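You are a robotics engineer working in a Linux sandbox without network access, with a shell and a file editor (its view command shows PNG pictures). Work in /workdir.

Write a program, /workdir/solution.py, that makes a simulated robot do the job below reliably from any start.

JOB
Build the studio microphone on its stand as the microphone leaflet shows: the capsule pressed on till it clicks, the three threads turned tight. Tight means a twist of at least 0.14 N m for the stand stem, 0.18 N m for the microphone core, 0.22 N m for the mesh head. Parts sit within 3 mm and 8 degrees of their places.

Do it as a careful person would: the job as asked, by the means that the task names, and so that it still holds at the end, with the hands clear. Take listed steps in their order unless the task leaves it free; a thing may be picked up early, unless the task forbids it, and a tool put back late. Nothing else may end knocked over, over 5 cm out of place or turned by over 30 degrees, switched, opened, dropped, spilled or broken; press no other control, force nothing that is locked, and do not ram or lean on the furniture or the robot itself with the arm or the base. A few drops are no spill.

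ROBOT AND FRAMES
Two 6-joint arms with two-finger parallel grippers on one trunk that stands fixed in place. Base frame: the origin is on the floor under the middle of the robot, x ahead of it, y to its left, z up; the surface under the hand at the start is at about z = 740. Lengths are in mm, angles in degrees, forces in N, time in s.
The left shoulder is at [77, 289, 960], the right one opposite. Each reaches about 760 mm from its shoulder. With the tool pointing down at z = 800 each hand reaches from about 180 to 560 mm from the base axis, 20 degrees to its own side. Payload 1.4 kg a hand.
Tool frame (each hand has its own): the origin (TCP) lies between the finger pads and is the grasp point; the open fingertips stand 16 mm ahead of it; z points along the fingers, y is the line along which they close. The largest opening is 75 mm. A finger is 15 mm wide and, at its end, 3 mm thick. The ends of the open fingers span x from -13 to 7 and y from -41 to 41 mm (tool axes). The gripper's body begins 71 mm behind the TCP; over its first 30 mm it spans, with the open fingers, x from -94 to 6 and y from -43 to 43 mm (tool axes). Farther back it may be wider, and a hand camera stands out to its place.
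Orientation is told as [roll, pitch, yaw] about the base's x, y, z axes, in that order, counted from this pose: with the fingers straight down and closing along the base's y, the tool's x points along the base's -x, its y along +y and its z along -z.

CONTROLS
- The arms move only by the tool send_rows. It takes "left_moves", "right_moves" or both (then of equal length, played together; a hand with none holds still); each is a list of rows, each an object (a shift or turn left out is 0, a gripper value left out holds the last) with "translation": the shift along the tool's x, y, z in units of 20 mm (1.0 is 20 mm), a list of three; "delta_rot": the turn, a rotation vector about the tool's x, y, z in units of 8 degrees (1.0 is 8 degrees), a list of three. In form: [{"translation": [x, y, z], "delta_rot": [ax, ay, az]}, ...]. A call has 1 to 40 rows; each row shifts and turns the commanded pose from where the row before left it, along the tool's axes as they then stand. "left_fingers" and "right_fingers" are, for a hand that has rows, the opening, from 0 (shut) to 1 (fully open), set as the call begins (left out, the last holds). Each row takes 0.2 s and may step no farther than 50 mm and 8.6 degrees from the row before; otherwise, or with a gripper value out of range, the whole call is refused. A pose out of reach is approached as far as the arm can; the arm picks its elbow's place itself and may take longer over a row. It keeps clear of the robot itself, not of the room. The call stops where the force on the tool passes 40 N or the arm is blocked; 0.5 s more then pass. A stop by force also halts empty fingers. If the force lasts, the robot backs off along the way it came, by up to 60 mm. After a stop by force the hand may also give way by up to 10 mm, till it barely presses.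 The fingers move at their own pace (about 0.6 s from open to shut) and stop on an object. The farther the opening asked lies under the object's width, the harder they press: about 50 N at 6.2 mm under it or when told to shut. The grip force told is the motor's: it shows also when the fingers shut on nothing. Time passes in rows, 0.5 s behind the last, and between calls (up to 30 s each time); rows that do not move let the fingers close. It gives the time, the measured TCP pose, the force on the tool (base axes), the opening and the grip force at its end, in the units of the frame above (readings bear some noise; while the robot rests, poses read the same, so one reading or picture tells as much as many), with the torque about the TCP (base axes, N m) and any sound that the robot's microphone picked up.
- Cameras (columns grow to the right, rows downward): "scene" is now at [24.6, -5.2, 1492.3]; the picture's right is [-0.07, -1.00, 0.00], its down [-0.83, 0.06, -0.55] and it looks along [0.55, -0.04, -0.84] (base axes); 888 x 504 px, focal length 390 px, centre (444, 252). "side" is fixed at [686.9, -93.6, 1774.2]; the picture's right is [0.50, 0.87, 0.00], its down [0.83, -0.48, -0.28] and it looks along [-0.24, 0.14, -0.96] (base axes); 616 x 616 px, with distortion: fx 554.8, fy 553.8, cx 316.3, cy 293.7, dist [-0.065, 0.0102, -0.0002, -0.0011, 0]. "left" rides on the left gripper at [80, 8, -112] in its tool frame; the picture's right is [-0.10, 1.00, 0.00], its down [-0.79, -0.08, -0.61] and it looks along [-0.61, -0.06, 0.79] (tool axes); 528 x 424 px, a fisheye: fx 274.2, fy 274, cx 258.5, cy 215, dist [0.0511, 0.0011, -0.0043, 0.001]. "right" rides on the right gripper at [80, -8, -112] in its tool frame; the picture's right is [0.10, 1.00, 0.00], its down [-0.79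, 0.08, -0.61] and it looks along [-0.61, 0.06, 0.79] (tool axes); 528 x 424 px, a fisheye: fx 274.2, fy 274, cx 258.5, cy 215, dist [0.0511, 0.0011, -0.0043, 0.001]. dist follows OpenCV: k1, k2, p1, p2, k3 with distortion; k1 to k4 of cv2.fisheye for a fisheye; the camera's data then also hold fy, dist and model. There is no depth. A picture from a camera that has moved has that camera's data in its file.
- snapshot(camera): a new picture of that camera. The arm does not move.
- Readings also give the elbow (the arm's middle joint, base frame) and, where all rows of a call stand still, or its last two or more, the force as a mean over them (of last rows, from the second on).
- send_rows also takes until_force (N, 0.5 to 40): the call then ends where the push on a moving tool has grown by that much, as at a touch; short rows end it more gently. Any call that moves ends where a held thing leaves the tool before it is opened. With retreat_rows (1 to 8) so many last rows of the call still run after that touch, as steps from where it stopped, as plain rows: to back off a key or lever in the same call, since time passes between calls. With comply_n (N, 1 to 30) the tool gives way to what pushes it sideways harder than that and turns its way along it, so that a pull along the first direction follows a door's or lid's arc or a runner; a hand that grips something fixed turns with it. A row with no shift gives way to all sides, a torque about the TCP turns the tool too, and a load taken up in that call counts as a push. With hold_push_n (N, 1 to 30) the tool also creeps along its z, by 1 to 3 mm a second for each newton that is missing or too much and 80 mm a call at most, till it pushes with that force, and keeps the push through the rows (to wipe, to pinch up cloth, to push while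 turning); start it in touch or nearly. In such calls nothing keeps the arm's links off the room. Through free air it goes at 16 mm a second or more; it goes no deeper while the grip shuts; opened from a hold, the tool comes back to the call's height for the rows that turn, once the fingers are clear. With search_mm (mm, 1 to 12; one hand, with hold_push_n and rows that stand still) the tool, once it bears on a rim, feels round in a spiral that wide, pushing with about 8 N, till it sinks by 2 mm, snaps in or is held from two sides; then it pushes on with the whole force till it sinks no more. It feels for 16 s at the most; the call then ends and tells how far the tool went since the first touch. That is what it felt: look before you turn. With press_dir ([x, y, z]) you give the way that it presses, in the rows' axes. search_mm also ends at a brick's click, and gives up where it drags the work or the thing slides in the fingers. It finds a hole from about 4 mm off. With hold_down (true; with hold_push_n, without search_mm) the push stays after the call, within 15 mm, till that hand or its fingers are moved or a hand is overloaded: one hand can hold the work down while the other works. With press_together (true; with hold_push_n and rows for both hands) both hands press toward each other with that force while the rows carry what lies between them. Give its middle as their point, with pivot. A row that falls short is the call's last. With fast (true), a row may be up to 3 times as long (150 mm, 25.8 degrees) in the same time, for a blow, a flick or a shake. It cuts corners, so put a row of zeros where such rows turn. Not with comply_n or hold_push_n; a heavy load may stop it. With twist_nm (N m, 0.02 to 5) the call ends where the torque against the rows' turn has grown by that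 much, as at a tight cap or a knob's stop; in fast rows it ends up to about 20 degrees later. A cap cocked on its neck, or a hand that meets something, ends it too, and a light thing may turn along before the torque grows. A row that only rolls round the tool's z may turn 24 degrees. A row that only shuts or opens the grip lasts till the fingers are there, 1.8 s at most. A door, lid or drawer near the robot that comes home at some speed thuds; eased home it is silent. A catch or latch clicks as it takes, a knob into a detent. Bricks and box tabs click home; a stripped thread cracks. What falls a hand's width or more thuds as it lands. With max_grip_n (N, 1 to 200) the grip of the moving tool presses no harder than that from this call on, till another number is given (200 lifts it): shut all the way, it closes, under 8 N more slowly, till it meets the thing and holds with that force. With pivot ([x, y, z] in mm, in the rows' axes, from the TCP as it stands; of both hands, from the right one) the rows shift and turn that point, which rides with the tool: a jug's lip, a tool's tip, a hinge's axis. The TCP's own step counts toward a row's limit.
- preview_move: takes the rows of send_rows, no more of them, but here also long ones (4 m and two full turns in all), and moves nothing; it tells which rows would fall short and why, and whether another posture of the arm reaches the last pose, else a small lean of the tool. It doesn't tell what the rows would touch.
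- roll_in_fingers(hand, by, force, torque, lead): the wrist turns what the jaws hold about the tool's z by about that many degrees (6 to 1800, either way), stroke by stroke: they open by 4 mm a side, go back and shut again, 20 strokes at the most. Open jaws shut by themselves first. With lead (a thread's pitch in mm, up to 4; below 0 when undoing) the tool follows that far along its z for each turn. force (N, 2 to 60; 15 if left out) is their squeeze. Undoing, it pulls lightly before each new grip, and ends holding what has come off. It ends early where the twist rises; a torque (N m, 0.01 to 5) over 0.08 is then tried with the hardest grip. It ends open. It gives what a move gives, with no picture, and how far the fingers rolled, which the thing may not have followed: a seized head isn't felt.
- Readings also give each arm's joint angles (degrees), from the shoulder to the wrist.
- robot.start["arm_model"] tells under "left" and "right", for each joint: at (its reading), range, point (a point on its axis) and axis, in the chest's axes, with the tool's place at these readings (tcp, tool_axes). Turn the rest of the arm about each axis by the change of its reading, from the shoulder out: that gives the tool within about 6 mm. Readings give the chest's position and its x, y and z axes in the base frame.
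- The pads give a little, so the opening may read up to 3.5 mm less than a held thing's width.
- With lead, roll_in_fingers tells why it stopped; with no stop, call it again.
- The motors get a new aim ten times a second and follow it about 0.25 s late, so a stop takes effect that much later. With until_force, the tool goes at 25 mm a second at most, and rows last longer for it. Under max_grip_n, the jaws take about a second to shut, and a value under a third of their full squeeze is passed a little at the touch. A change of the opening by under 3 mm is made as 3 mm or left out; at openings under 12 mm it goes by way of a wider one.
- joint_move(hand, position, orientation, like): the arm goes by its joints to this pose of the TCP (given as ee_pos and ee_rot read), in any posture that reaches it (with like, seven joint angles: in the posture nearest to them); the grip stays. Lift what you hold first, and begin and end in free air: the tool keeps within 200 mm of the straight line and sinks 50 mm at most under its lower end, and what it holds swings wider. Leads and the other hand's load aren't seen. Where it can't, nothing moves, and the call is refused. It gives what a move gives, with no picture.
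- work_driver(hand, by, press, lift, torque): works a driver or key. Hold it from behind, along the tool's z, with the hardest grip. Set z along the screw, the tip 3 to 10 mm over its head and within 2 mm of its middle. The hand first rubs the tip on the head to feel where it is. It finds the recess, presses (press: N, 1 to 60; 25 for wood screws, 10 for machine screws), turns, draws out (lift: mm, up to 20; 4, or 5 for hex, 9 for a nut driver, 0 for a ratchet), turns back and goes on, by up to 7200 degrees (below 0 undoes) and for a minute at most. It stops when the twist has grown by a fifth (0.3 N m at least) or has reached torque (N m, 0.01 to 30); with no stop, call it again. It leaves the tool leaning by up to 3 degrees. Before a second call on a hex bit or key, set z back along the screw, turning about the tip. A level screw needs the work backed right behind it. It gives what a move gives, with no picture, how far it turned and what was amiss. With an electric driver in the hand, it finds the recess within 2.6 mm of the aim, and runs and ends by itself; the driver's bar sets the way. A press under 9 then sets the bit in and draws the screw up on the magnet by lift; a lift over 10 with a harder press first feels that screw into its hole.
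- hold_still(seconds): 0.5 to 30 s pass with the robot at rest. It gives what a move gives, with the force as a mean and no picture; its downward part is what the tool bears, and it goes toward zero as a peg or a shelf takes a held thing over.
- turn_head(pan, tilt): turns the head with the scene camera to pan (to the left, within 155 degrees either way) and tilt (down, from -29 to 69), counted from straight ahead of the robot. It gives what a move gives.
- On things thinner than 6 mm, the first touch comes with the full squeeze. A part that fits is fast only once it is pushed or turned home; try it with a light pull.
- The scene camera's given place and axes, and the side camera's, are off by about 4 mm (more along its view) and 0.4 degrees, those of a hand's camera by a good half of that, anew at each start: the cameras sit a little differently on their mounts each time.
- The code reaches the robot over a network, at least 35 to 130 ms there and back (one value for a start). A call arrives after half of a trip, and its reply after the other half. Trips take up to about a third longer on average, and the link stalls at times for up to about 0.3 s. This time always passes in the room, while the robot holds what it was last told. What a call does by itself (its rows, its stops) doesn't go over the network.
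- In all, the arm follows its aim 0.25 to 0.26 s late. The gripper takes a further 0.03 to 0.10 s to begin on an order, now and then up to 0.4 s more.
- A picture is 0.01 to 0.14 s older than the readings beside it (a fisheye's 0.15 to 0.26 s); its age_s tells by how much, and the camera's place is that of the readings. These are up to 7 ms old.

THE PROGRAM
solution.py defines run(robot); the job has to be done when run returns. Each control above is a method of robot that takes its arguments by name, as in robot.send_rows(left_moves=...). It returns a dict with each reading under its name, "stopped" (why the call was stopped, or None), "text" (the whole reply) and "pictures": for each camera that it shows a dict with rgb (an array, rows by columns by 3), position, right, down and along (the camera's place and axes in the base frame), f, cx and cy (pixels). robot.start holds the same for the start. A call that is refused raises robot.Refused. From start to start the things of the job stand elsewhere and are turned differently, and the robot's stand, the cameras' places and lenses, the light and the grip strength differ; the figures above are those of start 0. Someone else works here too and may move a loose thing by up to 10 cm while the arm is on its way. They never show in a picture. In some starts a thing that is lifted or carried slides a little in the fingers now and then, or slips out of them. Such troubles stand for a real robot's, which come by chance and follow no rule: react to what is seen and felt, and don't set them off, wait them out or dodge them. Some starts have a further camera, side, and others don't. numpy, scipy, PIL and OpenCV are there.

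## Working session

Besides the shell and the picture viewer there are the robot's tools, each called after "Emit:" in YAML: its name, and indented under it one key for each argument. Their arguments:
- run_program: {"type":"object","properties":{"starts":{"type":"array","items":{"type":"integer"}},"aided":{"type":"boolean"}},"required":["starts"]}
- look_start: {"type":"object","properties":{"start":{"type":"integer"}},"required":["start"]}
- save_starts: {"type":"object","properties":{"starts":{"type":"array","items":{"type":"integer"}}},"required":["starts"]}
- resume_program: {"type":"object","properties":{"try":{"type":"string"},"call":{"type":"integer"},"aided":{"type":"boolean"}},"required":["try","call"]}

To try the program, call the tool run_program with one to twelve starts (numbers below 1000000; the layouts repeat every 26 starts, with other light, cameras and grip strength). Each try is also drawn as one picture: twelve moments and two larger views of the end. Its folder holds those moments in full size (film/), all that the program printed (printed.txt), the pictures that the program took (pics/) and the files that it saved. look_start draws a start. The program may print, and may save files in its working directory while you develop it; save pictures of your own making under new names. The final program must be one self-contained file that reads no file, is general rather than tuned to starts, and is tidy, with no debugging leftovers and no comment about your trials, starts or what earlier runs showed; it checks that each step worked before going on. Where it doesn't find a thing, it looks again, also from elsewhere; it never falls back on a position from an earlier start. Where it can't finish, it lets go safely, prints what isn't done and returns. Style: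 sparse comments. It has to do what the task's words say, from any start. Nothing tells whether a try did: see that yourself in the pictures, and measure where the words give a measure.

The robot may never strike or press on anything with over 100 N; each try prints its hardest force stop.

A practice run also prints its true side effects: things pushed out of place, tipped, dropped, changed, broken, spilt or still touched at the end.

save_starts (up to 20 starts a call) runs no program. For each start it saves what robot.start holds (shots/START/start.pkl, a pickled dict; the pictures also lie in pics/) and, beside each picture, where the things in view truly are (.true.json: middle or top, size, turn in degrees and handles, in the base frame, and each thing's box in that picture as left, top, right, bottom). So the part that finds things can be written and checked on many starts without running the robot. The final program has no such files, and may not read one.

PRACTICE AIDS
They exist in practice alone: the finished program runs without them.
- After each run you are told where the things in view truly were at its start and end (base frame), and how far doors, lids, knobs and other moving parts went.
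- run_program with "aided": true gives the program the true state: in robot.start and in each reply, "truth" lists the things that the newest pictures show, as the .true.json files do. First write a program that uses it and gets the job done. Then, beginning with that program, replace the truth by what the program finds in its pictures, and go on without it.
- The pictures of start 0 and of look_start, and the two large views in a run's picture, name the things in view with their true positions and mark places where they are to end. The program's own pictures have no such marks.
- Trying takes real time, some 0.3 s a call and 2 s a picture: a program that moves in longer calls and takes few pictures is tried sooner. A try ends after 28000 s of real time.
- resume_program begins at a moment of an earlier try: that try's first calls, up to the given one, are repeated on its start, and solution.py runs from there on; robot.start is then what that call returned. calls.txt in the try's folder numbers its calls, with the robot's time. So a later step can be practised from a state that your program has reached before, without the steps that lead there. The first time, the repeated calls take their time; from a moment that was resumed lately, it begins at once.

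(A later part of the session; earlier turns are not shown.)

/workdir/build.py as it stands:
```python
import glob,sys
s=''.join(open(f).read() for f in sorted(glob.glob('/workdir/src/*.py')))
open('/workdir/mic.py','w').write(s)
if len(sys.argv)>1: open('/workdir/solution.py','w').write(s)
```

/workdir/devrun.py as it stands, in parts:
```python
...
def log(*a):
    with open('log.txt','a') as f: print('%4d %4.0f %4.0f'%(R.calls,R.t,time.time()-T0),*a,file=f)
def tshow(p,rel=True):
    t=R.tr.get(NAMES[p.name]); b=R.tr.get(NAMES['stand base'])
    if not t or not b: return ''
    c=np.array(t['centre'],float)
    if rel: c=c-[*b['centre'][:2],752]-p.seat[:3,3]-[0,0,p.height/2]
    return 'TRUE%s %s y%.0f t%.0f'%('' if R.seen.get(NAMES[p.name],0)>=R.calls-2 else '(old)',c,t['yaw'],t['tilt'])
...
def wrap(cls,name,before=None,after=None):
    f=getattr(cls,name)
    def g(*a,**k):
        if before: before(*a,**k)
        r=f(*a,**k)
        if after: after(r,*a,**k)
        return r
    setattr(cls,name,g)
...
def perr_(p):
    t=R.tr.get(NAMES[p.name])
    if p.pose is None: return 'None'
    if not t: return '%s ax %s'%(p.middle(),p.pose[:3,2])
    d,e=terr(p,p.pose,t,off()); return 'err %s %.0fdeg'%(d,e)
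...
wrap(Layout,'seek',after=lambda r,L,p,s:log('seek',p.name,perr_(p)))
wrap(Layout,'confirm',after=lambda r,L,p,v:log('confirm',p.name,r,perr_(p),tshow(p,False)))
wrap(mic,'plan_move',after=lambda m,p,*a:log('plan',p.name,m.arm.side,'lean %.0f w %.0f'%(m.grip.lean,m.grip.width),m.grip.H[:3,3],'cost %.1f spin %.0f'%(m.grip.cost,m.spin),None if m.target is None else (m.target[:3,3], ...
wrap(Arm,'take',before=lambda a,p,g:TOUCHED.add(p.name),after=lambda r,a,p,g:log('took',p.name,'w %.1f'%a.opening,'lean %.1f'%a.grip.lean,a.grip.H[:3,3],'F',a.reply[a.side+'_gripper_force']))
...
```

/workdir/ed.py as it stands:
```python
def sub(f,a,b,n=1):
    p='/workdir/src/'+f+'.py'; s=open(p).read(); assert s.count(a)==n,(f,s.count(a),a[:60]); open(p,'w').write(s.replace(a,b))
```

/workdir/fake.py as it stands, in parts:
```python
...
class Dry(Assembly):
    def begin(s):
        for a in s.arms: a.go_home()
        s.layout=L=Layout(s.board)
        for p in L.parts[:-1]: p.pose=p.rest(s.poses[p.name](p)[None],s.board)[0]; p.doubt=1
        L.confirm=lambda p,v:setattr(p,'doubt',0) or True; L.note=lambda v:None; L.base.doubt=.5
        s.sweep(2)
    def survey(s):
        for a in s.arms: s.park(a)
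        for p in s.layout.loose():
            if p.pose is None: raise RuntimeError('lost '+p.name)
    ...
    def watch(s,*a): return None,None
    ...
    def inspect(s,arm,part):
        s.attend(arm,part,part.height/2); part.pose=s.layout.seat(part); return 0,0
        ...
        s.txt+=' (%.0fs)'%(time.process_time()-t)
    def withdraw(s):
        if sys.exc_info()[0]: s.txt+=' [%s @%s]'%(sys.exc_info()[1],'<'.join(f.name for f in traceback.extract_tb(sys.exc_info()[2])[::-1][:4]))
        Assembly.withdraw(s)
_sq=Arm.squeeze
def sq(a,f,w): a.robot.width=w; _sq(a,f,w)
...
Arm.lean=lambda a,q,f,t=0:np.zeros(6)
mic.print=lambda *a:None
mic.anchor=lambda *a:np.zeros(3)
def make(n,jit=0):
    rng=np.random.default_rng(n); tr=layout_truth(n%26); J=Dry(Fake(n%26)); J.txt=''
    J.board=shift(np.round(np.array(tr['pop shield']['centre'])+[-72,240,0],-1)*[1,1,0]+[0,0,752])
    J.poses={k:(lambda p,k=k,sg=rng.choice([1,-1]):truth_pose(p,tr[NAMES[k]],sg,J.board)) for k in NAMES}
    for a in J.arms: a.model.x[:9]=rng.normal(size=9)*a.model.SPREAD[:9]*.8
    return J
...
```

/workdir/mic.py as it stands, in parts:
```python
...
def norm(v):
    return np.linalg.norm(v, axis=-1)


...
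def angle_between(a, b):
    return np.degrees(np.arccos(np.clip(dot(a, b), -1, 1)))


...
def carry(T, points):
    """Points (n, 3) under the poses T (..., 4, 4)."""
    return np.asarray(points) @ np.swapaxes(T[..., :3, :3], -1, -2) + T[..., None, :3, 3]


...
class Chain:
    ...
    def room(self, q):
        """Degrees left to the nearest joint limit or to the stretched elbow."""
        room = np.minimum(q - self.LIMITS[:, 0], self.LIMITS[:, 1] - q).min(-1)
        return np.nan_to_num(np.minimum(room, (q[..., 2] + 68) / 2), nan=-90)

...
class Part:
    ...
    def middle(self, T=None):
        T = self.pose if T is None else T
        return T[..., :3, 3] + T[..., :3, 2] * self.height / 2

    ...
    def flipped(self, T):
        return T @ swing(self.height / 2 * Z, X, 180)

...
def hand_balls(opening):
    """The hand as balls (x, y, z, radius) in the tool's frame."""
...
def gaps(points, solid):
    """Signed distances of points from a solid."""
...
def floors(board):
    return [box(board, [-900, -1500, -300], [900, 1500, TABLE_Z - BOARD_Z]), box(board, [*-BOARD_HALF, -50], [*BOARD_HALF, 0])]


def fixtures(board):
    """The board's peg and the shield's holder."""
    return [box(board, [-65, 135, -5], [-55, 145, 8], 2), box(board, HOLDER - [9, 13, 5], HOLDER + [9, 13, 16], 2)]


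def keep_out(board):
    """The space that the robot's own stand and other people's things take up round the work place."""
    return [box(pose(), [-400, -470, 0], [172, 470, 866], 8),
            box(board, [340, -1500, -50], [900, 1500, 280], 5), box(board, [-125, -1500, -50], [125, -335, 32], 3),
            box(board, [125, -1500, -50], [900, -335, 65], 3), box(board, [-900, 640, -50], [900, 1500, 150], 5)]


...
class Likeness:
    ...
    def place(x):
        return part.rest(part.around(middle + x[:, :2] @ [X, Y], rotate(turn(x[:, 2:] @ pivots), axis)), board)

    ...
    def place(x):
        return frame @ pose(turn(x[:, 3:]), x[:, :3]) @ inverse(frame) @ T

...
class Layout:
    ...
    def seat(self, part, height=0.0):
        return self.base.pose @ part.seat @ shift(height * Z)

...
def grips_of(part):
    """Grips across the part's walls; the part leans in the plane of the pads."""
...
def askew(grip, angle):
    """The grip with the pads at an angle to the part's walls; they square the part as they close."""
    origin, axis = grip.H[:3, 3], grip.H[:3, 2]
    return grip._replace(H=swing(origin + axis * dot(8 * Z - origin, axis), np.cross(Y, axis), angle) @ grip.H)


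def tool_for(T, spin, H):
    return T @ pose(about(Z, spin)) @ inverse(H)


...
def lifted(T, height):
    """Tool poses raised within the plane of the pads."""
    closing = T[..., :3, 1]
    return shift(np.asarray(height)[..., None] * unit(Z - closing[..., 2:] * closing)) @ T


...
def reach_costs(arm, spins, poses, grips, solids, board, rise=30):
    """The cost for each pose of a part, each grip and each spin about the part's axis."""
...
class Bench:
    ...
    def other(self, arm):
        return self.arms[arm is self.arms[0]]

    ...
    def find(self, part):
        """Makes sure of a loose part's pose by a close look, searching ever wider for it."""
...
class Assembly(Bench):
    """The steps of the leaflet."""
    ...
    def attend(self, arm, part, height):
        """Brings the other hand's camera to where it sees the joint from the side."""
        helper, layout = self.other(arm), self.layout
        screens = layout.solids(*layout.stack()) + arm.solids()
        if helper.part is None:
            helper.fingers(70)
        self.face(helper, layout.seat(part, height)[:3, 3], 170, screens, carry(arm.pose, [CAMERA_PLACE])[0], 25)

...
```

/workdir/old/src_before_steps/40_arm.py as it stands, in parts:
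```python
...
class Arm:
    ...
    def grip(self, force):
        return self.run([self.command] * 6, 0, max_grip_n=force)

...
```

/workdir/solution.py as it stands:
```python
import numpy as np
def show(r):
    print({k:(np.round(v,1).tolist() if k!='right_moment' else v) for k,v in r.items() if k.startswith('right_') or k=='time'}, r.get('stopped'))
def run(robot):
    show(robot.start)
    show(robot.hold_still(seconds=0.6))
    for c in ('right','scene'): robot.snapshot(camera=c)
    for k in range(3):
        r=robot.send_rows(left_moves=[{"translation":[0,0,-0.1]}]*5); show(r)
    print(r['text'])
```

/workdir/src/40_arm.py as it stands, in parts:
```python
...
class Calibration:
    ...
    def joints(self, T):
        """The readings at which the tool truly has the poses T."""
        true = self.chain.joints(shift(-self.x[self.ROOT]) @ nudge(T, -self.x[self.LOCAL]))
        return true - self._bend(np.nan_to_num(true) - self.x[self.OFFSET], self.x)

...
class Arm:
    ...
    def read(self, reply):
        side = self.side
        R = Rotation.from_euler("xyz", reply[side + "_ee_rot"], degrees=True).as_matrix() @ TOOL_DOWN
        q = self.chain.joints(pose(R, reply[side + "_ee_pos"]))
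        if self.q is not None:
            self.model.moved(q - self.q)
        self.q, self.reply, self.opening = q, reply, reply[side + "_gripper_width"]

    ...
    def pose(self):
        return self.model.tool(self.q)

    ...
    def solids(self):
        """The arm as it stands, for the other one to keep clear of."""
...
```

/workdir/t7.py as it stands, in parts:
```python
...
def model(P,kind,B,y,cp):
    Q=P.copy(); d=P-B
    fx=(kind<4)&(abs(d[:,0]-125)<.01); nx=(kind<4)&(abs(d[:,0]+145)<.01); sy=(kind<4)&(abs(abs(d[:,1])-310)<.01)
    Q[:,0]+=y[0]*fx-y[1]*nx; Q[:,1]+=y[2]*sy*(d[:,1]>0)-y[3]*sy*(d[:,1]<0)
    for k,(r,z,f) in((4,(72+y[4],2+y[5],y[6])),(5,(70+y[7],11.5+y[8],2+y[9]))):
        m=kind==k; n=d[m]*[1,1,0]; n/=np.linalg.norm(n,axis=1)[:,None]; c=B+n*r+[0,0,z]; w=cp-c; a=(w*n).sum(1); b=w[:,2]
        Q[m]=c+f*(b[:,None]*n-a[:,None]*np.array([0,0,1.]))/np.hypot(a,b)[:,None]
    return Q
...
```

```bash
cd /workdir; cat > t55.py <<'E'
from fake import *
J=make(21); J.sweep=lambda *a:None; J.begin(); L=J.layout; p=L.parts[5]; a=J.arms[1]; a.model.x[:9]=0
print(L.board[:3,3],L.shield.pose[:3,3],p.pose)
g=grips_of(p); print(len(g))
for nm,sol in (('none',[]),('shield',L.shield.solids()+fixtures(L.board)),('keep',keep_out(L.board))):
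  for P_ in (p.pose,p.flipped(p.pose)):
    c=reach_costs(a,p.spins,P_[None],g,sol,L.board)[0]
    print(nm,[(g[k].lean,round(c[k].min(),1),round(g[k].cost,1)) for k in range(len(g)) if np.isfinite(c[k].min())][:14])
P_=p.pose
for k in g:
    if 30<=abs(k.lean)<=60:
        T=tool_for(P_,p.spins,k.H); T=T[np.argmin(abs(T[:,2,1])+10*(T[:,2,2]>0))]
        b=hand_balls(38); w=carry(T,b[:,:3]); gp=np.min([gaps(w,f) for f in floors(L.board)],0)-b[:,3]
        q=a.model.joints(T)
        if T[0,2]>0: print(k.lean,k.H[:3,3],'room %.1f %.1f'%(a.chain.room(q),a.chain.room(a.model.joints(lifted(T,30)))),'floor %.1f'%gp.min(),b[gp.argmin()],'cost %.1f'%k.cost)
E
python3 t55.py
```

```text
[520. -70. 752.] [ 591. -310.  752.] [[   0.    -0.1   -1.   688.8]
 [   0.     1.    -0.1 -258.5]
 [   1.     0.     0.   752.5]
 [   0.     0.     0.     1. ]]
807
none [(np.float64(-60.0), np.float64(2.5), np.float64(0.1)), (np.float64(-60.0), np.float64(2.1), np.float64(0.3)), (np.float64(-60.0), np.float64(1.8), np.float64(0.5)), (np.float64(-60.0), np.float64(1.6), np.float64(0.8)), (np.float64(-60.0), np.float64(1.5), np.float64(1.2)), (np.float64(-60.0), np.float64(1.6), np.float64(1.6)), (np.float64(-55.0), np.float64(1.3), np.float64(0.1)), (np.float64(-55.0), np.float64(1.3), np.float64(0.0)), (np.float64(-55.0), np.float64(1.2), np.float64(0.0)), (np.float64(-55.0), np.float64(1.2), np.float64(0.2)), (np.float64(-55.0), np.float64(1.1), np.float64(0.4)), (np.float64(-55.0), np.float64(1.1), np.float64(0.6)), (np.float64(-55.0), np.float64(1.1), np.float64(1.0)), (np.float64(-55.0), np.float64(1.1), np.float64(1.4))]
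none [(np.float64(120.0), np.float64(1.5), np.float64(1.4)), (np.float64(120.0), np.float64(1.6), np.float64(1.0)), (np.float64(120.0), np.float64(1.8), np.float64(0.6)), (np.float64(120.0), np.float64(2.0), np.float64(0.3)), (np.float64(120.0), np.float64(2.4), np.float64(0.1)), (np.float64(125.0), np.float64(1.2), np.float64(1.6)), (np.float64(125.0), np.float64(1.0), np.float64(1.2)), (np.float64(125.0), np.float64(1.0), np.float64(0.8)), (np.float64(125.0), np.float64(1.0), np.float64(0.5)), (np.float64(125.0), np.float64(1.0), np.float64(0.2)), (np.float64(125.0), np.float64(1.1), np.float64(0.1)), (np.float64(125.0), np.float64(1.1), np.float64(0.1)), (np.float64(125.0), np.float64(1.2), np.float64(0.1)), (np.float64(125.0), np.float64(1.6), np.float64(0.1))]
shield []
shield []
keep [(np.float64(-60.0), np.float64(2.5), np.float64(0.1)), (np.float64(-60.0), np.float64(2.1), np.float64(0.3)), (np.float64(-60.0), np.float64(1.8), np.float64(0.5)), (np.float64(-60.0), np.float64(1.6), np.float64(0.8)), (np.float64(-60.0), np.float64(1.5), np.float64(1.2)), (np.float64(-60.0), np.float64(1.6), np.float64(1.6)), (np.float64(-55.0), np.float64(1.3), np.float64(0.1)), (np.float64(-55.0), np.float64(1.3), np.float64(0.0)), (np.float64(-55.0), np.float64(1.2), np.float64(0.0)), (np.float64(-55.0), np.float64(1.2), np.float64(0.2)), (np.float64(-55.0), np.float64(1.1), np.float64(0.4)), (np.float64(-55.0), np.float64(1.1), np.float64(0.6)), (np.float64(-55.0), np.float64(1.1), np.float64(1.0)), (np.float64(-55.0), np.float64(1.1), np.float64(1.4))]
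keep [(np.float64(120.0), np.float64(1.5), np.float64(1.4)), (np.float64(120.0), np.float64(1.6), np.float64(1.0)), (np.float64(120.0), np.float64(1.8), np.float64(0.6)), (np.float64(120.0), np.float64(2.0), np.float64(0.3)), (np.float64(120.0), np.float64(2.4), np.float64(0.1)), (np.float64(125.0), np.float64(1.2), np.float64(1.6)), (np.float64(125.0), np.float64(1.0), np.float64(1.2)), (np.float64(125.0), np.float64(1.0), np.float64(0.8)), (np.float64(125.0), np.float64(1.0), np.float64(0.5)), (np.float64(125.0), np.float64(1.0), np.float64(0.2)), (np.float64(125.0), np.float64(1.1), np.float64(0.1)), (np.float64(125.0), np.float64(1.1), np.float64(0.1)), (np.float64(125.0), np.float64(1.2), np.float64(0.1)), (np.float64(125.0), np.float64(1.6), np.float64(0.1))]
-60.0 [-1.9  0.  -1.4] room -90.0 -90.0 floor -6.7 [ 5.4 20.6 14.7  1.6] cost 0.8
-60.0 [-3.6  0.  -0.4] room -90.0 -90.0 floor -6.7 [ 5.4 20.6 14.7  1.6] cost 0.5
-60.0 [-5.3  0.   0.6] room -90.0 -90.0 floor -6.7 [ 5.4 20.6 14.7  1.6] cost 0.3
-60.0 [-7.1  0.   1.6] room -90.0 -90.0 floor -6.7 [ 5.4 20.6 14.7  1.6] cost 0.1
-60.0 [-8.8  0.   2.6] room -90.0 -90.0 floor -6.7 [ 5.4 20.6 14.7  1.6] cost 0.1
-60.0 [-8.5  0.   7.1] room -90.0 -90.0 floor -2.7 [ 5.4 20.6 14.7  1.6] cost 0.1
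-60.0 [-8.3  0.  11.5] room -3.2 -90.0 floor 1.3 [ 5.4 20.6 14.7  1.6] cost 0.1
-60.0 [-9.   0.  14.3] room 0.6 -90.0 floor 3.3 [ 5.4 20.6 14.7  1.6] cost 0.0
-60.0 [-10.7   0.   15.3] room 2.7 -0.3 floor 3.3 [ 5.4 20.6 14.7  1.6] cost 0.0
-60.0 [-12.5   0.   16.3] room 4.3 2.1 floor 3.3 [ 5.4 20.6 14.7  1.6] cost 0.1
-60.0 [-14.2   0.   17.3] room 5.7 3.8 floor 3.3 [ 5.4 20.6 14.7  1.6] cost 0.3
-60.0 [-15.9   0.   18.3] room 6.9 5.3 floor 3.3 [ 5.4 20.6 14.7  1.6] cost 0.5
-60.0 [-17.7   0.   19.3] room 8.0 6.5 floor 3.3 [ 5.4 20.6 14.7  1.6] cost 0.8
-60.0 [-19.4   0.   20.3] room 9.0 7.6 floor 3.0 [ 4.9 21.1  7.   2.1] cost 1.2
-60.0 [-21.1   0.   21.3] room 9.9 8.6 floor 1.0 [ 4.9 21.1  7.   2.1] cost 1.6
-55.0 [-3.4  0.  -1.9] room 6.5 5.6 floor -7.7 [ 5.4 20.6 14.7  1.6] cost 0.6
-55.0 [-5.1  0.  -0.7] room 7.6 6.8 floor -7.7 [ 5.4 20.6 14.7  1.6] cost 0.3
-55.0 [-6.7  0.   0.4] room 8.7 7.9 floor -7.7 [ 5.4 20.6 14.7  1.6] cost 0.2
-55.0 [-8.3  0.   1.6] room 9.6 8.9 floor -7.7 [ 5.4 20.6 14.7  1.6] cost 0.1
-55.0 [-7.7  0.   6. ] room 10.5 9.6 floor -3.7 [ 5.4 20.6 14.7  1.6] cost 0.1
-55.0 [-8.2  0.   8.8] room 11.3 10.5 floor -1.7 [ 5.4 20.6 14.7  1.6] cost 0.0
-55.0 [-7.5  0.  13.2] room 12.0 11.1 floor 2.3 [ 5.4 20.6 14.7  1.6] cost 0.1
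-55.0 [-9.1  0.  14.4] room 12.8 11.9 floor 2.3 [ 5.4 20.6 14.7  1.6] cost 0.0
-55.0 [-10.8   0.   15.5] room 13.5 12.7 floor 2.3 [ 5.4 20.6 14.7  1.6] cost 0.0
-55.0 [-12.4   0.   16.7] room 14.2 13.4 floor 2.3 [ 5.4 20.6 14.7  1.6] cost 0.2
-55.0 [-14.1   0.   17.8] room 14.9 14.1 floor 2.3 [ 5.4 20.6 14.7  1.6] cost 0.4
-55.0 [-15.7   0.   19. ] room 15.6 14.8 floor 2.3 [ 5.4 20.6 14.7  1.6] cost 0.6
-55.0 [-17.3   0.   20.1] room 16.2 15.5 floor 2.3 [ 5.4 20.6 14.7  1.6] cost 1.0
-55.0 [-19.    0.   21.2] room 16.8 16.1 floor 2.3 [ 5.4 20.6 14.7  1.6] cost 1.4
-55.0 [-20.6   0.   22.4] room 17.4 16.8 floor 0.9 [ 4.9 21.1  7.   2.1] cost 1.9
-50.0 [-5.   0.  -2.2] room 14.9 14.6 floor -8.7 [ 5.4 20.6 14.7  1.6] cost 0.3
-50.0 [-6.5  0.  -0.9] room 15.6 15.3 floor -8.7 [ 5.4 20.6 14.7  1.6] cost 0.2
-50.0 [-6.8  0.   1.9] room 16.2 15.9 floor -6.7 [ 5.4 20.6 14.7  1.6] cost 0.1
-50.0 [-7.   0.   4.7] room 16.9 16.5 floor -4.7 [ 5.4 20.6 14.7  1.6] cost 0.1
-50.0 [-7.3  0.   7.5] room 17.5 17.1 floor -2.7 [ 5.4 20.6 14.7  1.6] cost 0.1
-50.0 [-7.5  0.  10.4] room 18.0 17.6 floor -0.7 [ 5.4 20.6 14.7  1.6] cost 0.0
-50.0 [-7.8  0.  13.2] room 18.6 18.2 floor 1.3 [ 5.4 20.6 14.7  1.6] cost 0.0
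-50.0 [-9.3  0.  14.5] room 19.2 18.7 floor 1.3 [ 5.4 20.6 14.7  1.6] cost 0.0
-50.0 [-10.8   0.   15.8] room 19.7 19.3 floor 1.3 [ 5.4 20.6 14.7  1.6] cost 0.0
-50.0 [-12.3   0.   17. ] room 20.3 19.8 floor 1.3 [ 5.4 20.6 14.7  1.6] cost 0.2
-50.0 [-13.9   0.   18.3] room 20.8 20.4 floor 1.3 [ 5.4 20.6 14.7  1.6] cost 0.4
-50.0 [-15.4   0.   19.6] room 21.3 20.9 floor 1.3 [ 5.4 20.6 14.7  1.6] cost 0.6
-50.0 [-16.9   0.   20.9] room 21.8 21.4 floor 1.3 [ 5.4 20.6 14.7  1.6] cost 1.0
-50.0 [-18.5   0.   22.2] room 22.3 21.9 floor 1.3 [ 5.4 20.6 14.7  1.6] cost 1.4
-50.0 [-20.    0.   23.5] room 22.8 22.4 floor 1.0 [ 4.9 21.1  7.   2.1] cost 1.9
-45.0 [-5.2  0.  -1. ] room 20.4 20.3 floor -7.7 [ 5.4 20.6 14.7  1.6] cost 0.2
-45.0 [-6.6  0.   0.4] room 20.9 20.9 floor -7.7 [ 5.4 20.6 14.7  1.6] cost 0.1
-45.0 [-6.6  0.   3.3] room 21.5 21.4 floor -5.7 [ 5.4 20.6 14.7  1.6] cost 0.1
-45.0 [-6.6  0.   6.1] room 22.0 21.8 floor -3.7 [ 5.4 20.6 14.7  1.6] cost 0.1
-45.0 [-6.6  0.   8.9] room 22.5 22.3 floor -1.7 [ 5.4 20.6 14.7  1.6] cost 0.1
-45.0 [-6.6  0.  11.8] room 23.0 22.8 floor 0.3 [ 5.4 20.6 14.7  1.6] cost 0.0
-45.0 [-6.6  0.  14.6] room 23.5 23.2 floor 2.3 [ 5.4 20.6 14.7  1.6] cost 0.1
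-45.0 [-8.  0. 16.] room 23.9 23.7 floor 2.3 [ 5.4 20.6 14.7  1.6] cost 0.0
-45.0 [-9.4  0.  17.4] room 24.4 24.2 floor 2.3 [ 5.4 20.6 14.7  1.6] cost 0.1
-45.0 [-10.8   0.   18.8] room 24.9 24.6 floor 2.3 [ 5.4 20.6 14.7  1.6] cost 0.2
-45.0 [-12.2   0.   20.2] room 25.3 25.1 floor 2.3 [ 5.4 20.6 14.7  1.6] cost 0.5
-45.0 [-13.7   0.   21.7] room 25.8 25.5 floor 2.3 [ 5.4 20.6 14.7  1.6] cost 0.8
-45.0 [-15.1   0.   23.1] room 26.2 26.0 floor 1.8 [ 4.2 21.8 -1.5  2.8] cost 1.2
-45.0 [-16.5   0.   24.5] room 26.6 26.4 floor 1.5 [ 4.2 21.8 -1.5  2.8] cost 1.6
-40.0 [-5.1  0.   0.1] room 24.6 24.7 floor -13.1 [  86.   -9. -120.   21.] cost 0.2
-40.0 [-6.4  0.   1.7] room 25.0 25.2 floor -13.1 [  86.   -9. -120.   21.] cost 0.1
-40.0 [-6.2  0.   4.5] room 25.5 25.6 floor -11.1 [  86.   -9. -120.   21.] cost 0.1
-40.0 [-5.9  0.   7.3] room 26.0 26.0 floor -9.1 [  86.   -9. -120.   21.] cost 0.1
-40.0 [-5.7  0.  10.1] room 26.4 26.5 floor -7.1 [  86.   -9. -120.   21.] cost 0.1
-40.0 [-5.4  0.  12.9] room 26.9 26.9 floor -5.1 [  86.   -9. -120.   21.] cost 0.1
-40.0 [-6.7  0.  14.5] room 27.3 27.3 floor -5.1 [  86.   -9. -120.   21.] cost 0.0
-40.0 [-8.  0. 16.] room 27.7 27.7 floor -5.1 [  86.   -9. -120.   21.] cost 0.0
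-40.0 [-9.3  0.  17.5] room 28.1 28.1 floor -5.1 [  86.   -9. -120.   21.] cost 0.0
-40.0 [-10.6   0.   19.1] room 28.6 28.6 floor -5.1 [  86.   -9. -120.   21.] cost 0.2
-40.0 [-11.9   0.   20.6] room 29.0 29.0 floor -5.1 [  86.   -9. -120.   21.] cost 0.4
-40.0 [-13.1   0.   22.1] room 29.4 29.4 floor -5.1 [  86.   -9. -120.   21.] cost 0.6
-40.0 [-14.4   0.   23.7] room 29.8 29.8 floor -5.1 [  86.   -9. -120.   21.] cost 1.0
-40.0 [-15.7   0.   25.2] room 30.2 30.2 floor -5.1 [  86.   -9. -120.   21.] cost 1.4
-40.0 [-17.    0.   26.7] room 30.6 30.5 floor -5.1 [  86.   -9. -120.   21.] cost 1.9
-35.0 [-4.9  0.   1.1] room 27.9 28.2 floor -25.5 [  86.   -9. -120.   21.] cost 0.2
-35.0 [-4.4  0.   3.9] room 28.3 28.6 floor -23.5 [  86.   -9. -120.   21.] cost 0.1
-35.0 [-5.5  0.   5.5] room 28.8 29.0 floor -23.5 [  86.   -9. -120.   21.] cost 0.1
-35.0 [-5.   0.   8.3] room 29.2 29.4 floor -21.5 [  86.   -9. -120.   21.] cost 0.1
-35.0 [-4.6  0.  11.1] room 29.6 29.8 floor -19.5 [  86.   -9. -120.   21.] cost 0.1
-35.0 [-5.7  0.  12.7] room 30.0 30.2 floor -19.5 [  86.   -9. -120.   21.] cost 0.0
-35.0 [-6.9  0.  14.4] room 30.4 30.6 floor -19.5 [  86.   -9. -120.   21.] cost 0.0
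-35.0 [-8.  0. 16.] room 30.8 31.0 floor -19.5 [  86.   -9. -120.   21.] cost 0.0
-35.0 [-9.1  0.  17.6] room 31.2 31.4 floor -19.5 [  86.   -9. -120.   21.] cost 0.0
-35.0 [-10.3   0.   19.3] room 31.6 31.8 floor -19.5 [  86.   -9. -120.   21.] cost 0.2
-35.0 [-11.4   0.   20.9] room 31.9 32.1 floor -19.5 [  86.   -9. -120.   21.] cost 0.4
-35.0 [-12.6   0.   22.6] room 32.3 32.5 floor -19.5 [  86.   -9. -120.   21.] cost 0.6
-35.0 [-13.7   0.   24.2] room 32.7 32.9 floor -19.5 [  86.   -9. -120.   21.] cost 1.0
-35.0 [-14.9   0.   25.8] room 33.0 33.3 floor -19.5 [  86.   -9. -120.   21.] cost 1.4
-35.0 [-16.    0.   27.5] room 33.4 33.6 floor -19.5 [  86.   -9. -120.   21.] cost 1.9
-30.0 [-2.7  0.   2.9] room 30.6 31.0 floor -35.9 [  86.   -9. -120.   21.] cost 0.2
-30.0 [-3.7  0.   4.6] room 31.0 31.4 floor -35.9 [  86.   -9. -120.   21.] cost 0.1
-30.0 [-3.   0.   7.3] room 31.4 31.8 floor -33.9 [  86.   -9. -120.   21.] cost 0.1
-30.0 [-4.   0.   9.1] room 31.8 32.2 floor -33.9 [  86.   -9. -120.   21.] cost 0.1
-30.0 [-5.   0.  10.8] room 32.1 32.6 floor -33.9 [  86.   -9. -120.   21.] cost 0.0
-30.0 [-6.   0.  12.5] room 32.5 32.9 floor -33.9 [  86.   -9. -120.   21.] cost 0.0
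-30.0 [-7.   0.  14.3] room 32.9 33.3 floor -33.9 [  86.   -9. -120.   21.] cost 0.0
-30.0 [-8.  0. 16.] room 33.2 33.7 floor -33.9 [  86.   -9. -120.   21.] cost 0.0
-30.0 [-9.   0.  17.7] room 33.6 34.0 floor -33.9 [  86.   -9. -120.   21.] cost 0.0
-30.0 [-10.    0.   19.5] room 34.0 34.4 floor -33.9 [  86.   -9. -120.   21.] cost 0.2
-30.0 [-11.    0.   21.2] room 34.3 34.7 floor -33.9 [  86.   -9. -120.   21.] cost 0.4
-30.0 [-12.    0.   22.9] room 34.7 35.1 floor -33.9 [  86.   -9. -120.   21.] cost 0.6
-30.0 [-13.    0.   24.7] room 35.0 35.4 floor -33.9 [  86.   -9. -120.   21.] cost 1.0
-30.0 [-14.    0.   26.4] room 35.4 35.8 floor -33.9 [  86.   -9. -120.   21.] cost 1.4
-30.0 [-15.    0.   28.1] room 35.7 36.1 floor -33.9 [  86.   -9. -120.   21.] cost 1.9
30.0 [1.7 0.  2.9] room -61.5 -61.5 floor -41.7 [-80. -30. -87.  17.] cost 0.1
30.0 [1.  0.  5.6] room -61.5 -61.5 floor -40.3 [-80. -30. -87.  17.] cost 0.1
30.0 [2.  0.  7.3] room -61.5 -61.5 floor -40.3 [-80. -30. -87.  17.] cost 0.1
30.0 [3.  0.  9.1] room -61.5 -61.5 floor -40.3 [-80. -30. -87.  17.] cost 0.1
30.0 [ 4.   0.  10.8] room -61.5 -61.5 floor -40.3 [-80. -30. -87.  17.] cost 0.0
30.0 [ 5.   0.  12.5] room -61.5 -61.5 floor -40.3 [-80. -30. -87.  17.] cost 0.0
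30.0 [ 6.   0.  14.3] room -61.4 -61.4 floor -40.3 [-80. -30. -87.  17.] cost 0.0
30.0 [ 7.  0. 16.] room -61.4 -61.4 floor -40.3 [-80. -30. -87.  17.] cost 0.0
30.0 [ 6.3  0.  18.7] room -61.4 -61.4 floor -38.3 [-80. -30. -87.  17.] cost 0.1
30.0 [ 7.3  0.  20.5] room -61.4 -61.4 floor -38.3 [-80. -30. -87.  17.] cost 0.2
30.0 [ 8.3  0.  22.2] room -61.4 -61.4 floor -38.3 [-80. -30. -87.  17.] cost 0.5
30.0 [ 9.3  0.  23.9] room -61.4 -61.4 floor -38.3 [-80. -30. -87.  17.] cost 0.8
30.0 [10.3  0.  25.7] room -61.4 -61.4 floor -38.3 [-80. -30. -87.  17.] cost 1.2
30.0 [11.3  0.  27.4] room -61.4 -61.4 floor -38.3 [-80. -30. -87.  17.] cost 1.6
35.0 [2.2 0.  2.2] room -61.4 -61.4 floor -34.3 [-77.  32. -60.  13.] cost 0.1
35.0 [1.8 0.  5. ] room -61.4 -61.4 floor -36.3 [-77.  32. -60.  13.] cost 0.1
35.0 [2.9 0.  6.7] room -61.4 -61.4 floor -36.3 [-77.  32. -60.  13.] cost 0.1
35.0 [2.4 0.  9.4] room -61.4 -61.4 floor -37.7 [-77.  32. -60.  13.] cost 0.1
35.0 [ 3.6  0.  11.1] room -61.4 -61.4 floor -37.7 [-77.  32. -60.  13.] cost 0.0
35.0 [ 4.7  0.  12.7] room -61.4 -61.4 floor -37.7 [-77.  32. -60.  13.] cost 0.0
35.0 [ 5.9  0.  14.4] room -61.4 -61.4 floor -37.7 [-77.  32. -60.  13.] cost 0.0
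35.0 [ 7.  0. 16.] room -61.4 -61.4 floor -37.7 [-77.  32. -60.  13.] cost 0.0
35.0 [ 6.5  0.  18.8] room -61.4 -61.4 floor -35.7 [-77.  32. -60.  13.] cost 0.1
35.0 [ 7.7  0.  20.4] room -61.4 -61.4 floor -35.7 [-77.  32. -60.  13.] cost 0.2
35.0 [ 8.8  0.  22.1] room -61.4 -61.4 floor -35.7 [-77.  32. -60.  13.] cost 0.5
35.0 [10.   0.  23.7] room -61.4 -61.4 floor -35.7 [-77.  32. -60.  13.] cost 0.8
35.0 [11.1  0.  25.3] room -61.4 -61.4 floor -35.7 [-77.  32. -60.  13.] cost 1.2
35.0 [12.2  0.  27. ] room -61.4 -61.4 floor -35.7 [-77.  32. -60.  13.] cost 1.6
40.0 [2.6 0.  1.4] room -61.3 -61.3 floor -34.0 [-77.  32. -60.  13.] cost 0.1
40.0 [3.9 0.  3. ] room -61.3 -61.3 floor -34.0 [-77.  32. -60.  13.] cost 0.1
40.0 [3.6 0.  5.8] room -61.3 -61.3 floor -32.0 [-77.  32. -60.  13.] cost 0.1
40.0 [3.4 0.  8.6] room -61.3 -61.3 floor -30.0 [-77.  32. -60.  13.] cost 0.1
40.0 [ 3.1  0.  11.4] room -61.3 -61.3 floor -28.0 [-77.  32. -60.  13.] cost 0.1
40.0 [ 4.4  0.  12.9] room -61.3 -61.3 floor -28.0 [-77.  32. -60.  13.] cost 0.0
40.0 [ 5.7  0.  14.5] room -61.3 -61.3 floor -28.0 [-77.  32. -60.  13.] cost 0.0
40.0 [ 7.  0. 16.] room -61.3 -61.3 floor -28.0 [-77.  32. -60.  13.] cost 0.0
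40.0 [ 8.3  0.  17.5] room -61.3 -61.3 floor -28.0 [-77.  32. -60.  13.] cost 0.1
40.0 [ 9.6  0.  19.1] room -61.3 -61.3 floor -28.0 [-77.  32. -60.  13.] cost 0.2
40.0 [10.9  0.  20.6] room -61.3 -61.3 floor -28.0 [-77.  32. -60.  13.] cost 0.5
40.0 [12.1  0.  22.1] room -61.3 -61.3 floor -28.0 [-77.  32. -60.  13.] cost 0.8
40.0 [13.4  0.  23.7] room -61.3 -61.3 floor -28.0 [-77.  32. -60.  13.] cost 1.2
40.0 [14.7  0.  25.2] room -61.3 -61.3 floor -28.0 [-77.  32. -60.  13.] cost 1.6
45.0 [2.8 0.  0.4] room -61.3 -61.3 floor -26.2 [-77.  32. -60.  13.] cost 0.2
45.0 [4.2 0.  1.9] room -61.3 -61.3 floor -26.2 [-77.  32. -60.  13.] cost 0.1
45.0 [4.2 0.  4.7] room -61.3 -61.3 floor -24.2 [-77.  32. -60.  13.] cost 0.1
45.0 [4.2 0.  7.5] room -61.3 -61.3 floor -22.2 [-77.  32. -60.  13.] cost 0.1
45.0 [ 4.2  0.  10.3] room -61.3 -61.3 floor -20.2 [-77.  32. -60.  13.] cost 0.1
45.0 [ 4.2  0.  13.2] room -61.3 -61.3 floor -18.2 [-77.  32. -60.  13.] cost 0.0
45.0 [ 5.6  0.  14.6] room -61.3 -61.3 floor -18.2 [-77.  32. -60.  13.] cost 0.0
45.0 [ 7.  0. 16.] room -61.2 -61.2 floor -18.2 [-77.  32. -60.  13.] cost 0.0
45.0 [ 8.4  0.  17.4] room -61.2 -61.2 floor -18.2 [-77.  32. -60.  13.] cost 0.1
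45.0 [ 9.8  0.  18.8] room -61.2 -61.2 floor -18.2 [-77.  32. -60.  13.] cost 0.2
45.0 [11.2  0.  20.2] room -61.2 -61.2 floor -18.2 [-77.  32. -60.  13.] cost 0.5
45.0 [12.7  0.  21.7] room -61.2 -61.2 floor -18.2 [-77.  32. -60.  13.] cost 0.8
45.0 [14.1  0.  23.1] room -61.2 -61.2 floor -18.2 [-77.  32. -60.  13.] cost 1.2
45.0 [15.5  0.  24.5] room -61.2 -61.2 floor -18.2 [-77.  32. -60.  13.] cost 1.6
50.0 [ 2.7  0.  -0.7] room -61.2 -61.2 floor -18.3 [-77.  32. -60.  13.] cost 0.2
50.0 [4.2 0.  0.6] room -61.2 -61.2 floor -18.3 [-77.  32. -60.  13.] cost 0.1
50.0 [4.5 0.  3.4] room -61.2 -61.2 floor -16.3 [-77.  32. -60.  13.] cost 0.1
50.0 [4.7 0.  6.3] room -61.2 -61.2 floor -14.3 [-77.  32. -60.  13.] cost 0.1
50.0 [5.  0.  9.1] room -61.2 -61.2 floor -12.3 [-77.  32. -60.  13.] cost 0.1
50.0 [ 5.2  0.  11.9] room -61.2 -61.2 floor -10.3 [-77.  32. -60.  13.] cost 0.0
50.0 [ 5.5  0.  14.7] room -61.2 -61.2 floor -8.3 [-77.  32. -60.  13.] cost 0.1
50.0 [ 7.  0. 16.] room -61.2 -61.2 floor -8.3 [-77.  32. -60.  13.] cost 0.0
50.0 [ 8.5  0.  17.3] room -61.2 -61.2 floor -8.3 [-77.  32. -60.  13.] cost 0.1
50.0 [10.1  0.  18.6] room -61.2 -61.2 floor -8.3 [-77.  32. -60.  13.] cost 0.2
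50.0 [11.6  0.  19.9] room -61.2 -61.2 floor -8.3 [-77.  32. -60.  13.] cost 0.5
50.0 [13.1  0.  21.1] room -61.2 -61.2 floor -8.3 [-77.  32. -60.  13.] cost 0.8
50.0 [14.7  0.  22.4] room -61.2 -61.2 floor -8.3 [-77.  32. -60.  13.] cost 1.2
50.0 [16.2  0.  23.7] room -61.2 -61.2 floor -8.3 [-77.  32. -60.  13.] cost 1.6
55.0 [ 2.4  0.  -1.9] room -61.2 -61.2 floor -10.4 [-77.  32. -60.  13.] cost 0.3
55.0 [ 4.1  0.  -0.7] room -61.2 -61.2 floor -10.4 [-77.  32. -60.  13.] cost 0.2
55.0 [5.7 0.  0.4] room -61.2 -61.2 floor -10.4 [-77.  32. -60.  13.] cost 0.1
55.0 [5.  0.  4.9] room -61.2 -61.2 floor -6.5 [-26.9 -23.1 -14.    4.2] cost 0.1
55.0 [5.5 0.  7.6] room -61.2 -61.2 floor -4.5 [-26.9  23.1 -14.    4.2] cost 0.1
55.0 [ 4.9  0.  12.1] room -61.2 -61.2 floor -0.5 [-26.9  23.1 -14.    4.2] cost 0.1
55.0 [ 6.5  0.  13.2] room -61.2 -61.2 floor -0.5 [-26.9  23.1 -14.    4.2] cost 0.0
55.0 [ 8.1  0.  14.4] room -61.2 -61.2 floor -1.5 [-19.2 -21.8  -1.5   2.8] cost 0.0
55.0 [ 9.8  0.  15.5] room -61.2 -61.2 floor -3.5 [-19.2 -21.8  -1.5   2.8] cost 0.1
55.0 [11.4  0.  16.7] room -61.2 -61.2 floor -5.0 [-19.2 -21.8  -1.5   2.8] cost 0.2
55.0 [13.1  0.  17.8] room -61.2 -61.2 floor -5.0 [-19.2  21.8  -1.5   2.8] cost 0.5
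55.0 [14.7  0.  19. ] room -61.1 -61.1 floor -5.0 [-19.2  21.8  -1.5   2.8] cost 0.8
55.0 [16.3  0.  20.1] room -61.1 -61.1 floor -5.0 [-19.2  21.8  -1.5   2.8] cost 1.2
55.0 [18.   0.  21.2] room -61.1 -61.1 floor -5.0 [-19.2  21.8  -1.5   2.8] cost 1.6
60.0 [ 0.9  0.  -1.4] room -61.2 -61.2 floor -6.7 [-6.4 20.6 14.7  1.6] cost 0.7
60.0 [ 2.6  0.  -0.4] room -61.2 -61.2 floor -6.7 [-6.4 20.6 14.7  1.6] cost 0.4
60.0 [4.3 0.  0.6] room -61.2 -61.2 floor -6.7 [-6.4 20.6 14.7  1.6] cost 0.2
60.0 [6.1 0.  1.6] room -61.1 -61.1 floor -6.7 [-6.4 20.6 14.7  1.6] cost 0.1
60.0 [5.8 0.  6.1] room -61.1 -61.1 floor -2.7 [-6.4 20.6 14.7  1.6] cost 0.1
60.0 [ 5.5  0.  10.5] room -61.1 -61.1 floor 1.3 [-6.4 20.6 14.7  1.6] cost 0.1
60.0 [ 6.3  0.  13.3] room -61.1 -61.1 floor 0.5 [-19.2 -21.8  -1.5   2.8] cost 0.1
60.0 [ 8.   0.  14.3] room -61.1 -61.1 floor -1.4 [-19.2 -21.8  -1.5   2.8] cost 0.0
60.0 [ 9.7  0.  15.3] room -61.1 -61.1 floor -2.2 [-19.2 -21.8  -1.5   2.8] cost 0.1
60.0 [11.5  0.  16.3] room -61.1 -61.1 floor -2.2 [-19.2  21.8  -1.5   2.8] cost 0.2
60.0 [13.2  0.  17.3] room -61.1 -61.1 floor -2.2 [-19.2  21.8  -1.5   2.8] cost 0.5
60.0 [14.9  0.  18.3] room -61.1 -61.1 floor -2.2 [-19.2  21.8  -1.5   2.8] cost 0.8
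60.0 [16.7  0.  19.3] room -61.1 -61.1 floor -2.2 [-19.2  21.8  -1.5   2.8] cost 1.2
60.0 [18.4  0.  20.3] room -61.1 -61.1 floor -2.2 [-19.2  21.8  -1.5   2.8] cost 1.6
```

```bash
cd /workdir; python3 - <<'E'
from ed import sub
sub('50_grasp','''    for angle in (0, -7, 7, -14, 14) if part.round else (0,):
        slanted, near = [askew(grip, angle) for grip in grips], solids + part.solids(pad=2) * bool(angle)
        picks.append([reach_costs(arm, part.spins, poses, slanted, near, board) for arm in arms])
        angles.append(angle)
        if np.min(picks[0]) < 2:
            break
''','''    for angle in (0, -7, 7, -14, 14, -21, 21, -28, 28) if part.round else (0,):
        if picks and np.min(picks) < 2 + (angle / 12) ** 2 * (abs(angle) > 14):
            break
        slanted, near = [askew(grip, angle) for grip in grips], solids + part.solids(pad=2) * bool(angle)
        picks.append(np.array([reach_costs(arm, part.spins, poses, slanted, near, board) for arm in arms]) + (angle / 14) ** 2)
        angles.append(angle)
''')
sub('70_steps','''        if find.edges < 0.35 or find.colour < -1:
''','''        if find.edges + 0.4 * find.colour < 0.4:
''')
sub('70_steps','''        if norm(arm.pose[:3, 3] - part.middle()) > 200:
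            self.attend(self.other(arm), part, part.height / 2)
        self.attend(arm, part, part.height / 2)
        views, below = self.watch([arm, self.other(arm)], part, part.pose)
''','''        if norm(arm.pose[:3, 3] - part.middle()) > 200:
            self.attend(self.other(arm), part, part.height / 2)
        self.attend(arm, part, part.height / 2)
        views, below = self.watch([arm, self.other(arm)], part, part.pose)
''')
sub('70_steps','''    def fit(self, part, finish):
        """One step of the leaflet, with several tries."""
        self.tried = []
        for attempt in range(5):
            try:
                if attempt:
                    self.withdraw()
                if not part.fitted and not self.layout.views:
                    self.survey()
''','''    def recover(self, part):
        """Clears the hands after a mishap. A part that has gone from sight may have dropped into its place."""
        self.withdraw()
        if not part.fitted:
            self.survey()
        if part.pose is None and part in [move.part for move in self.tried]:
            part.pose, part.fitted = self.layout.seat(part, part.play), True
            with suppress(Trouble):
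                self.inspect(self.arms[0], part)

    def fit(self, part, finish):
        """One step of the leaflet, with several tries."""
        self.tried = []
        for attempt in range(6):
            try:
                if attempt:
                    self.recover(part)
                elif not self.layout.views:
                    self.survey()
''')
sub('70_steps','''        if part.pose is None and part in [move.part for move in self.tried]:
''','''        if part.pose is None and self.tried:
''')
E
python3 build.py; sed -i 's/    def withdraw(s):\n        if sys.exc_info/XX/' fake.py; python3 - <<'E'
s=open('/workdir/fake.py').read()
s=s.replace('''    def withdraw(s):
        if sys.exc_info()[0]: s.txt+=' [%s @%s]'%(sys.exc_info()[1],'<'.join(f.name for f in traceback.extract_tb(sys.exc_info()[2])[::-1][:4]))
        Assembly.withdraw(s)
''','')
s=s.replace("mic.print=lambda *a:None","CUR=[]\ndef _pr(*a): CUR[-1].txt+=' [%s @%s]'%(sys.exc_info()[1],'<'.join(f.name for f in traceback.extract_tb(sys.exc_info()[2])[::-1][:4]))\nmic.print=_pr")
s=s.replace("J.txt=''\n","J.txt=''; CUR.append(J)\n")
open('/workdir/fake.py','w').write(s)
E
export OMP_NUM_THREADS=1 OPENBLAS_NUM_THREADS=1; time timeout 550 python3 fake.py '(21,47,73,99,125,151)' capsule | cut -c1-300
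```

```text
== 21 base [530. -70.] t150 | capsule: r-45/25a21>U r50/25 (16s)
== 47 base [530. -70.] t141 | capsule: r-60/25a14>L r60/25 (13s)
== 73 base [530. -70.] t139 | capsule: r120/25a14>LW16 r60/25 (13s)
== 99 base [530. -70.] t138 | capsule: r120/25a14>LW16 r60/25 (14s)
== 125 base [530. -70.] t138 | capsule: r125/25a21>L r60/25 (14s)
== 151 base [530. -70.] t142 | capsule: r-60/25a14>L r60/25 (13s)
real	0m45.457s
user	1m25.793s
sys	0m1.703s
```

```bash
cd /workdir; python3 - <<'E'
from ed import sub
sub('50_grasp','''        if picks and np.min(picks) < 2 + (angle / 12) ** 2 * (abs(angle) > 14):
''','''        if picks and (np.min(picks[0]) < 2 or abs(angle) > 14 and np.min(picks) < 1 + (angle / 14) ** 2):
''')
s=open('devrun.py').read()
s=s.replace("wrap(Layout,'confirm',after=lambda r,L,p,v:log('confirm',p.name,r,perr_(p),tshow(p,False)))",
"""HERE=['']
def _fr(f,v,p,T,b,s,reach,*a):
    if reach==0.8: HERE[0]='e%.2f c%.2f s%.0f'%(f.edges,f.colour,f.score)
wrap(mic,'fit_resting',after=_fr)
wrap(Layout,'confirm',before=lambda *a:HERE.__setitem__(0,''),after=lambda r,L,p,v:log('confirm',p.name,r,HERE[0],perr_(p),tshow(p,False)))""")
s=s.replace("'cost %.1f spin %.0f'%(m.grip.cost,m.spin)","'cost %.1f spin %.0f askew %.0f'%(m.grip.cost,m.spin,angle_between(m.askew[:3,2],m.grip.H[:3,2]))")
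open('devrun.py','w').write(s)
E
python3 build.py; cp devsol.py solution.py; cat solution.py; grep -h -B3 -A3 "slipped" runs/0{38,39,40,42,43}_start*/log.txt | grep -E "took|TROUBLE|seek|survey " | cut -c1-190
```

```text
import sys
sys.path.insert(0,'/workdir')
from devrun import run
 399  910 1120 took pop shield w 13.1 lean 70.0 [77.5  0.  38.6] F 30.1
 419  932 1147 took pop shield w 13.3 lean 60.0 [69.8  0.  50.7] F 26.4
grep: runs/040_start*/log.txt: No such file or directory
```

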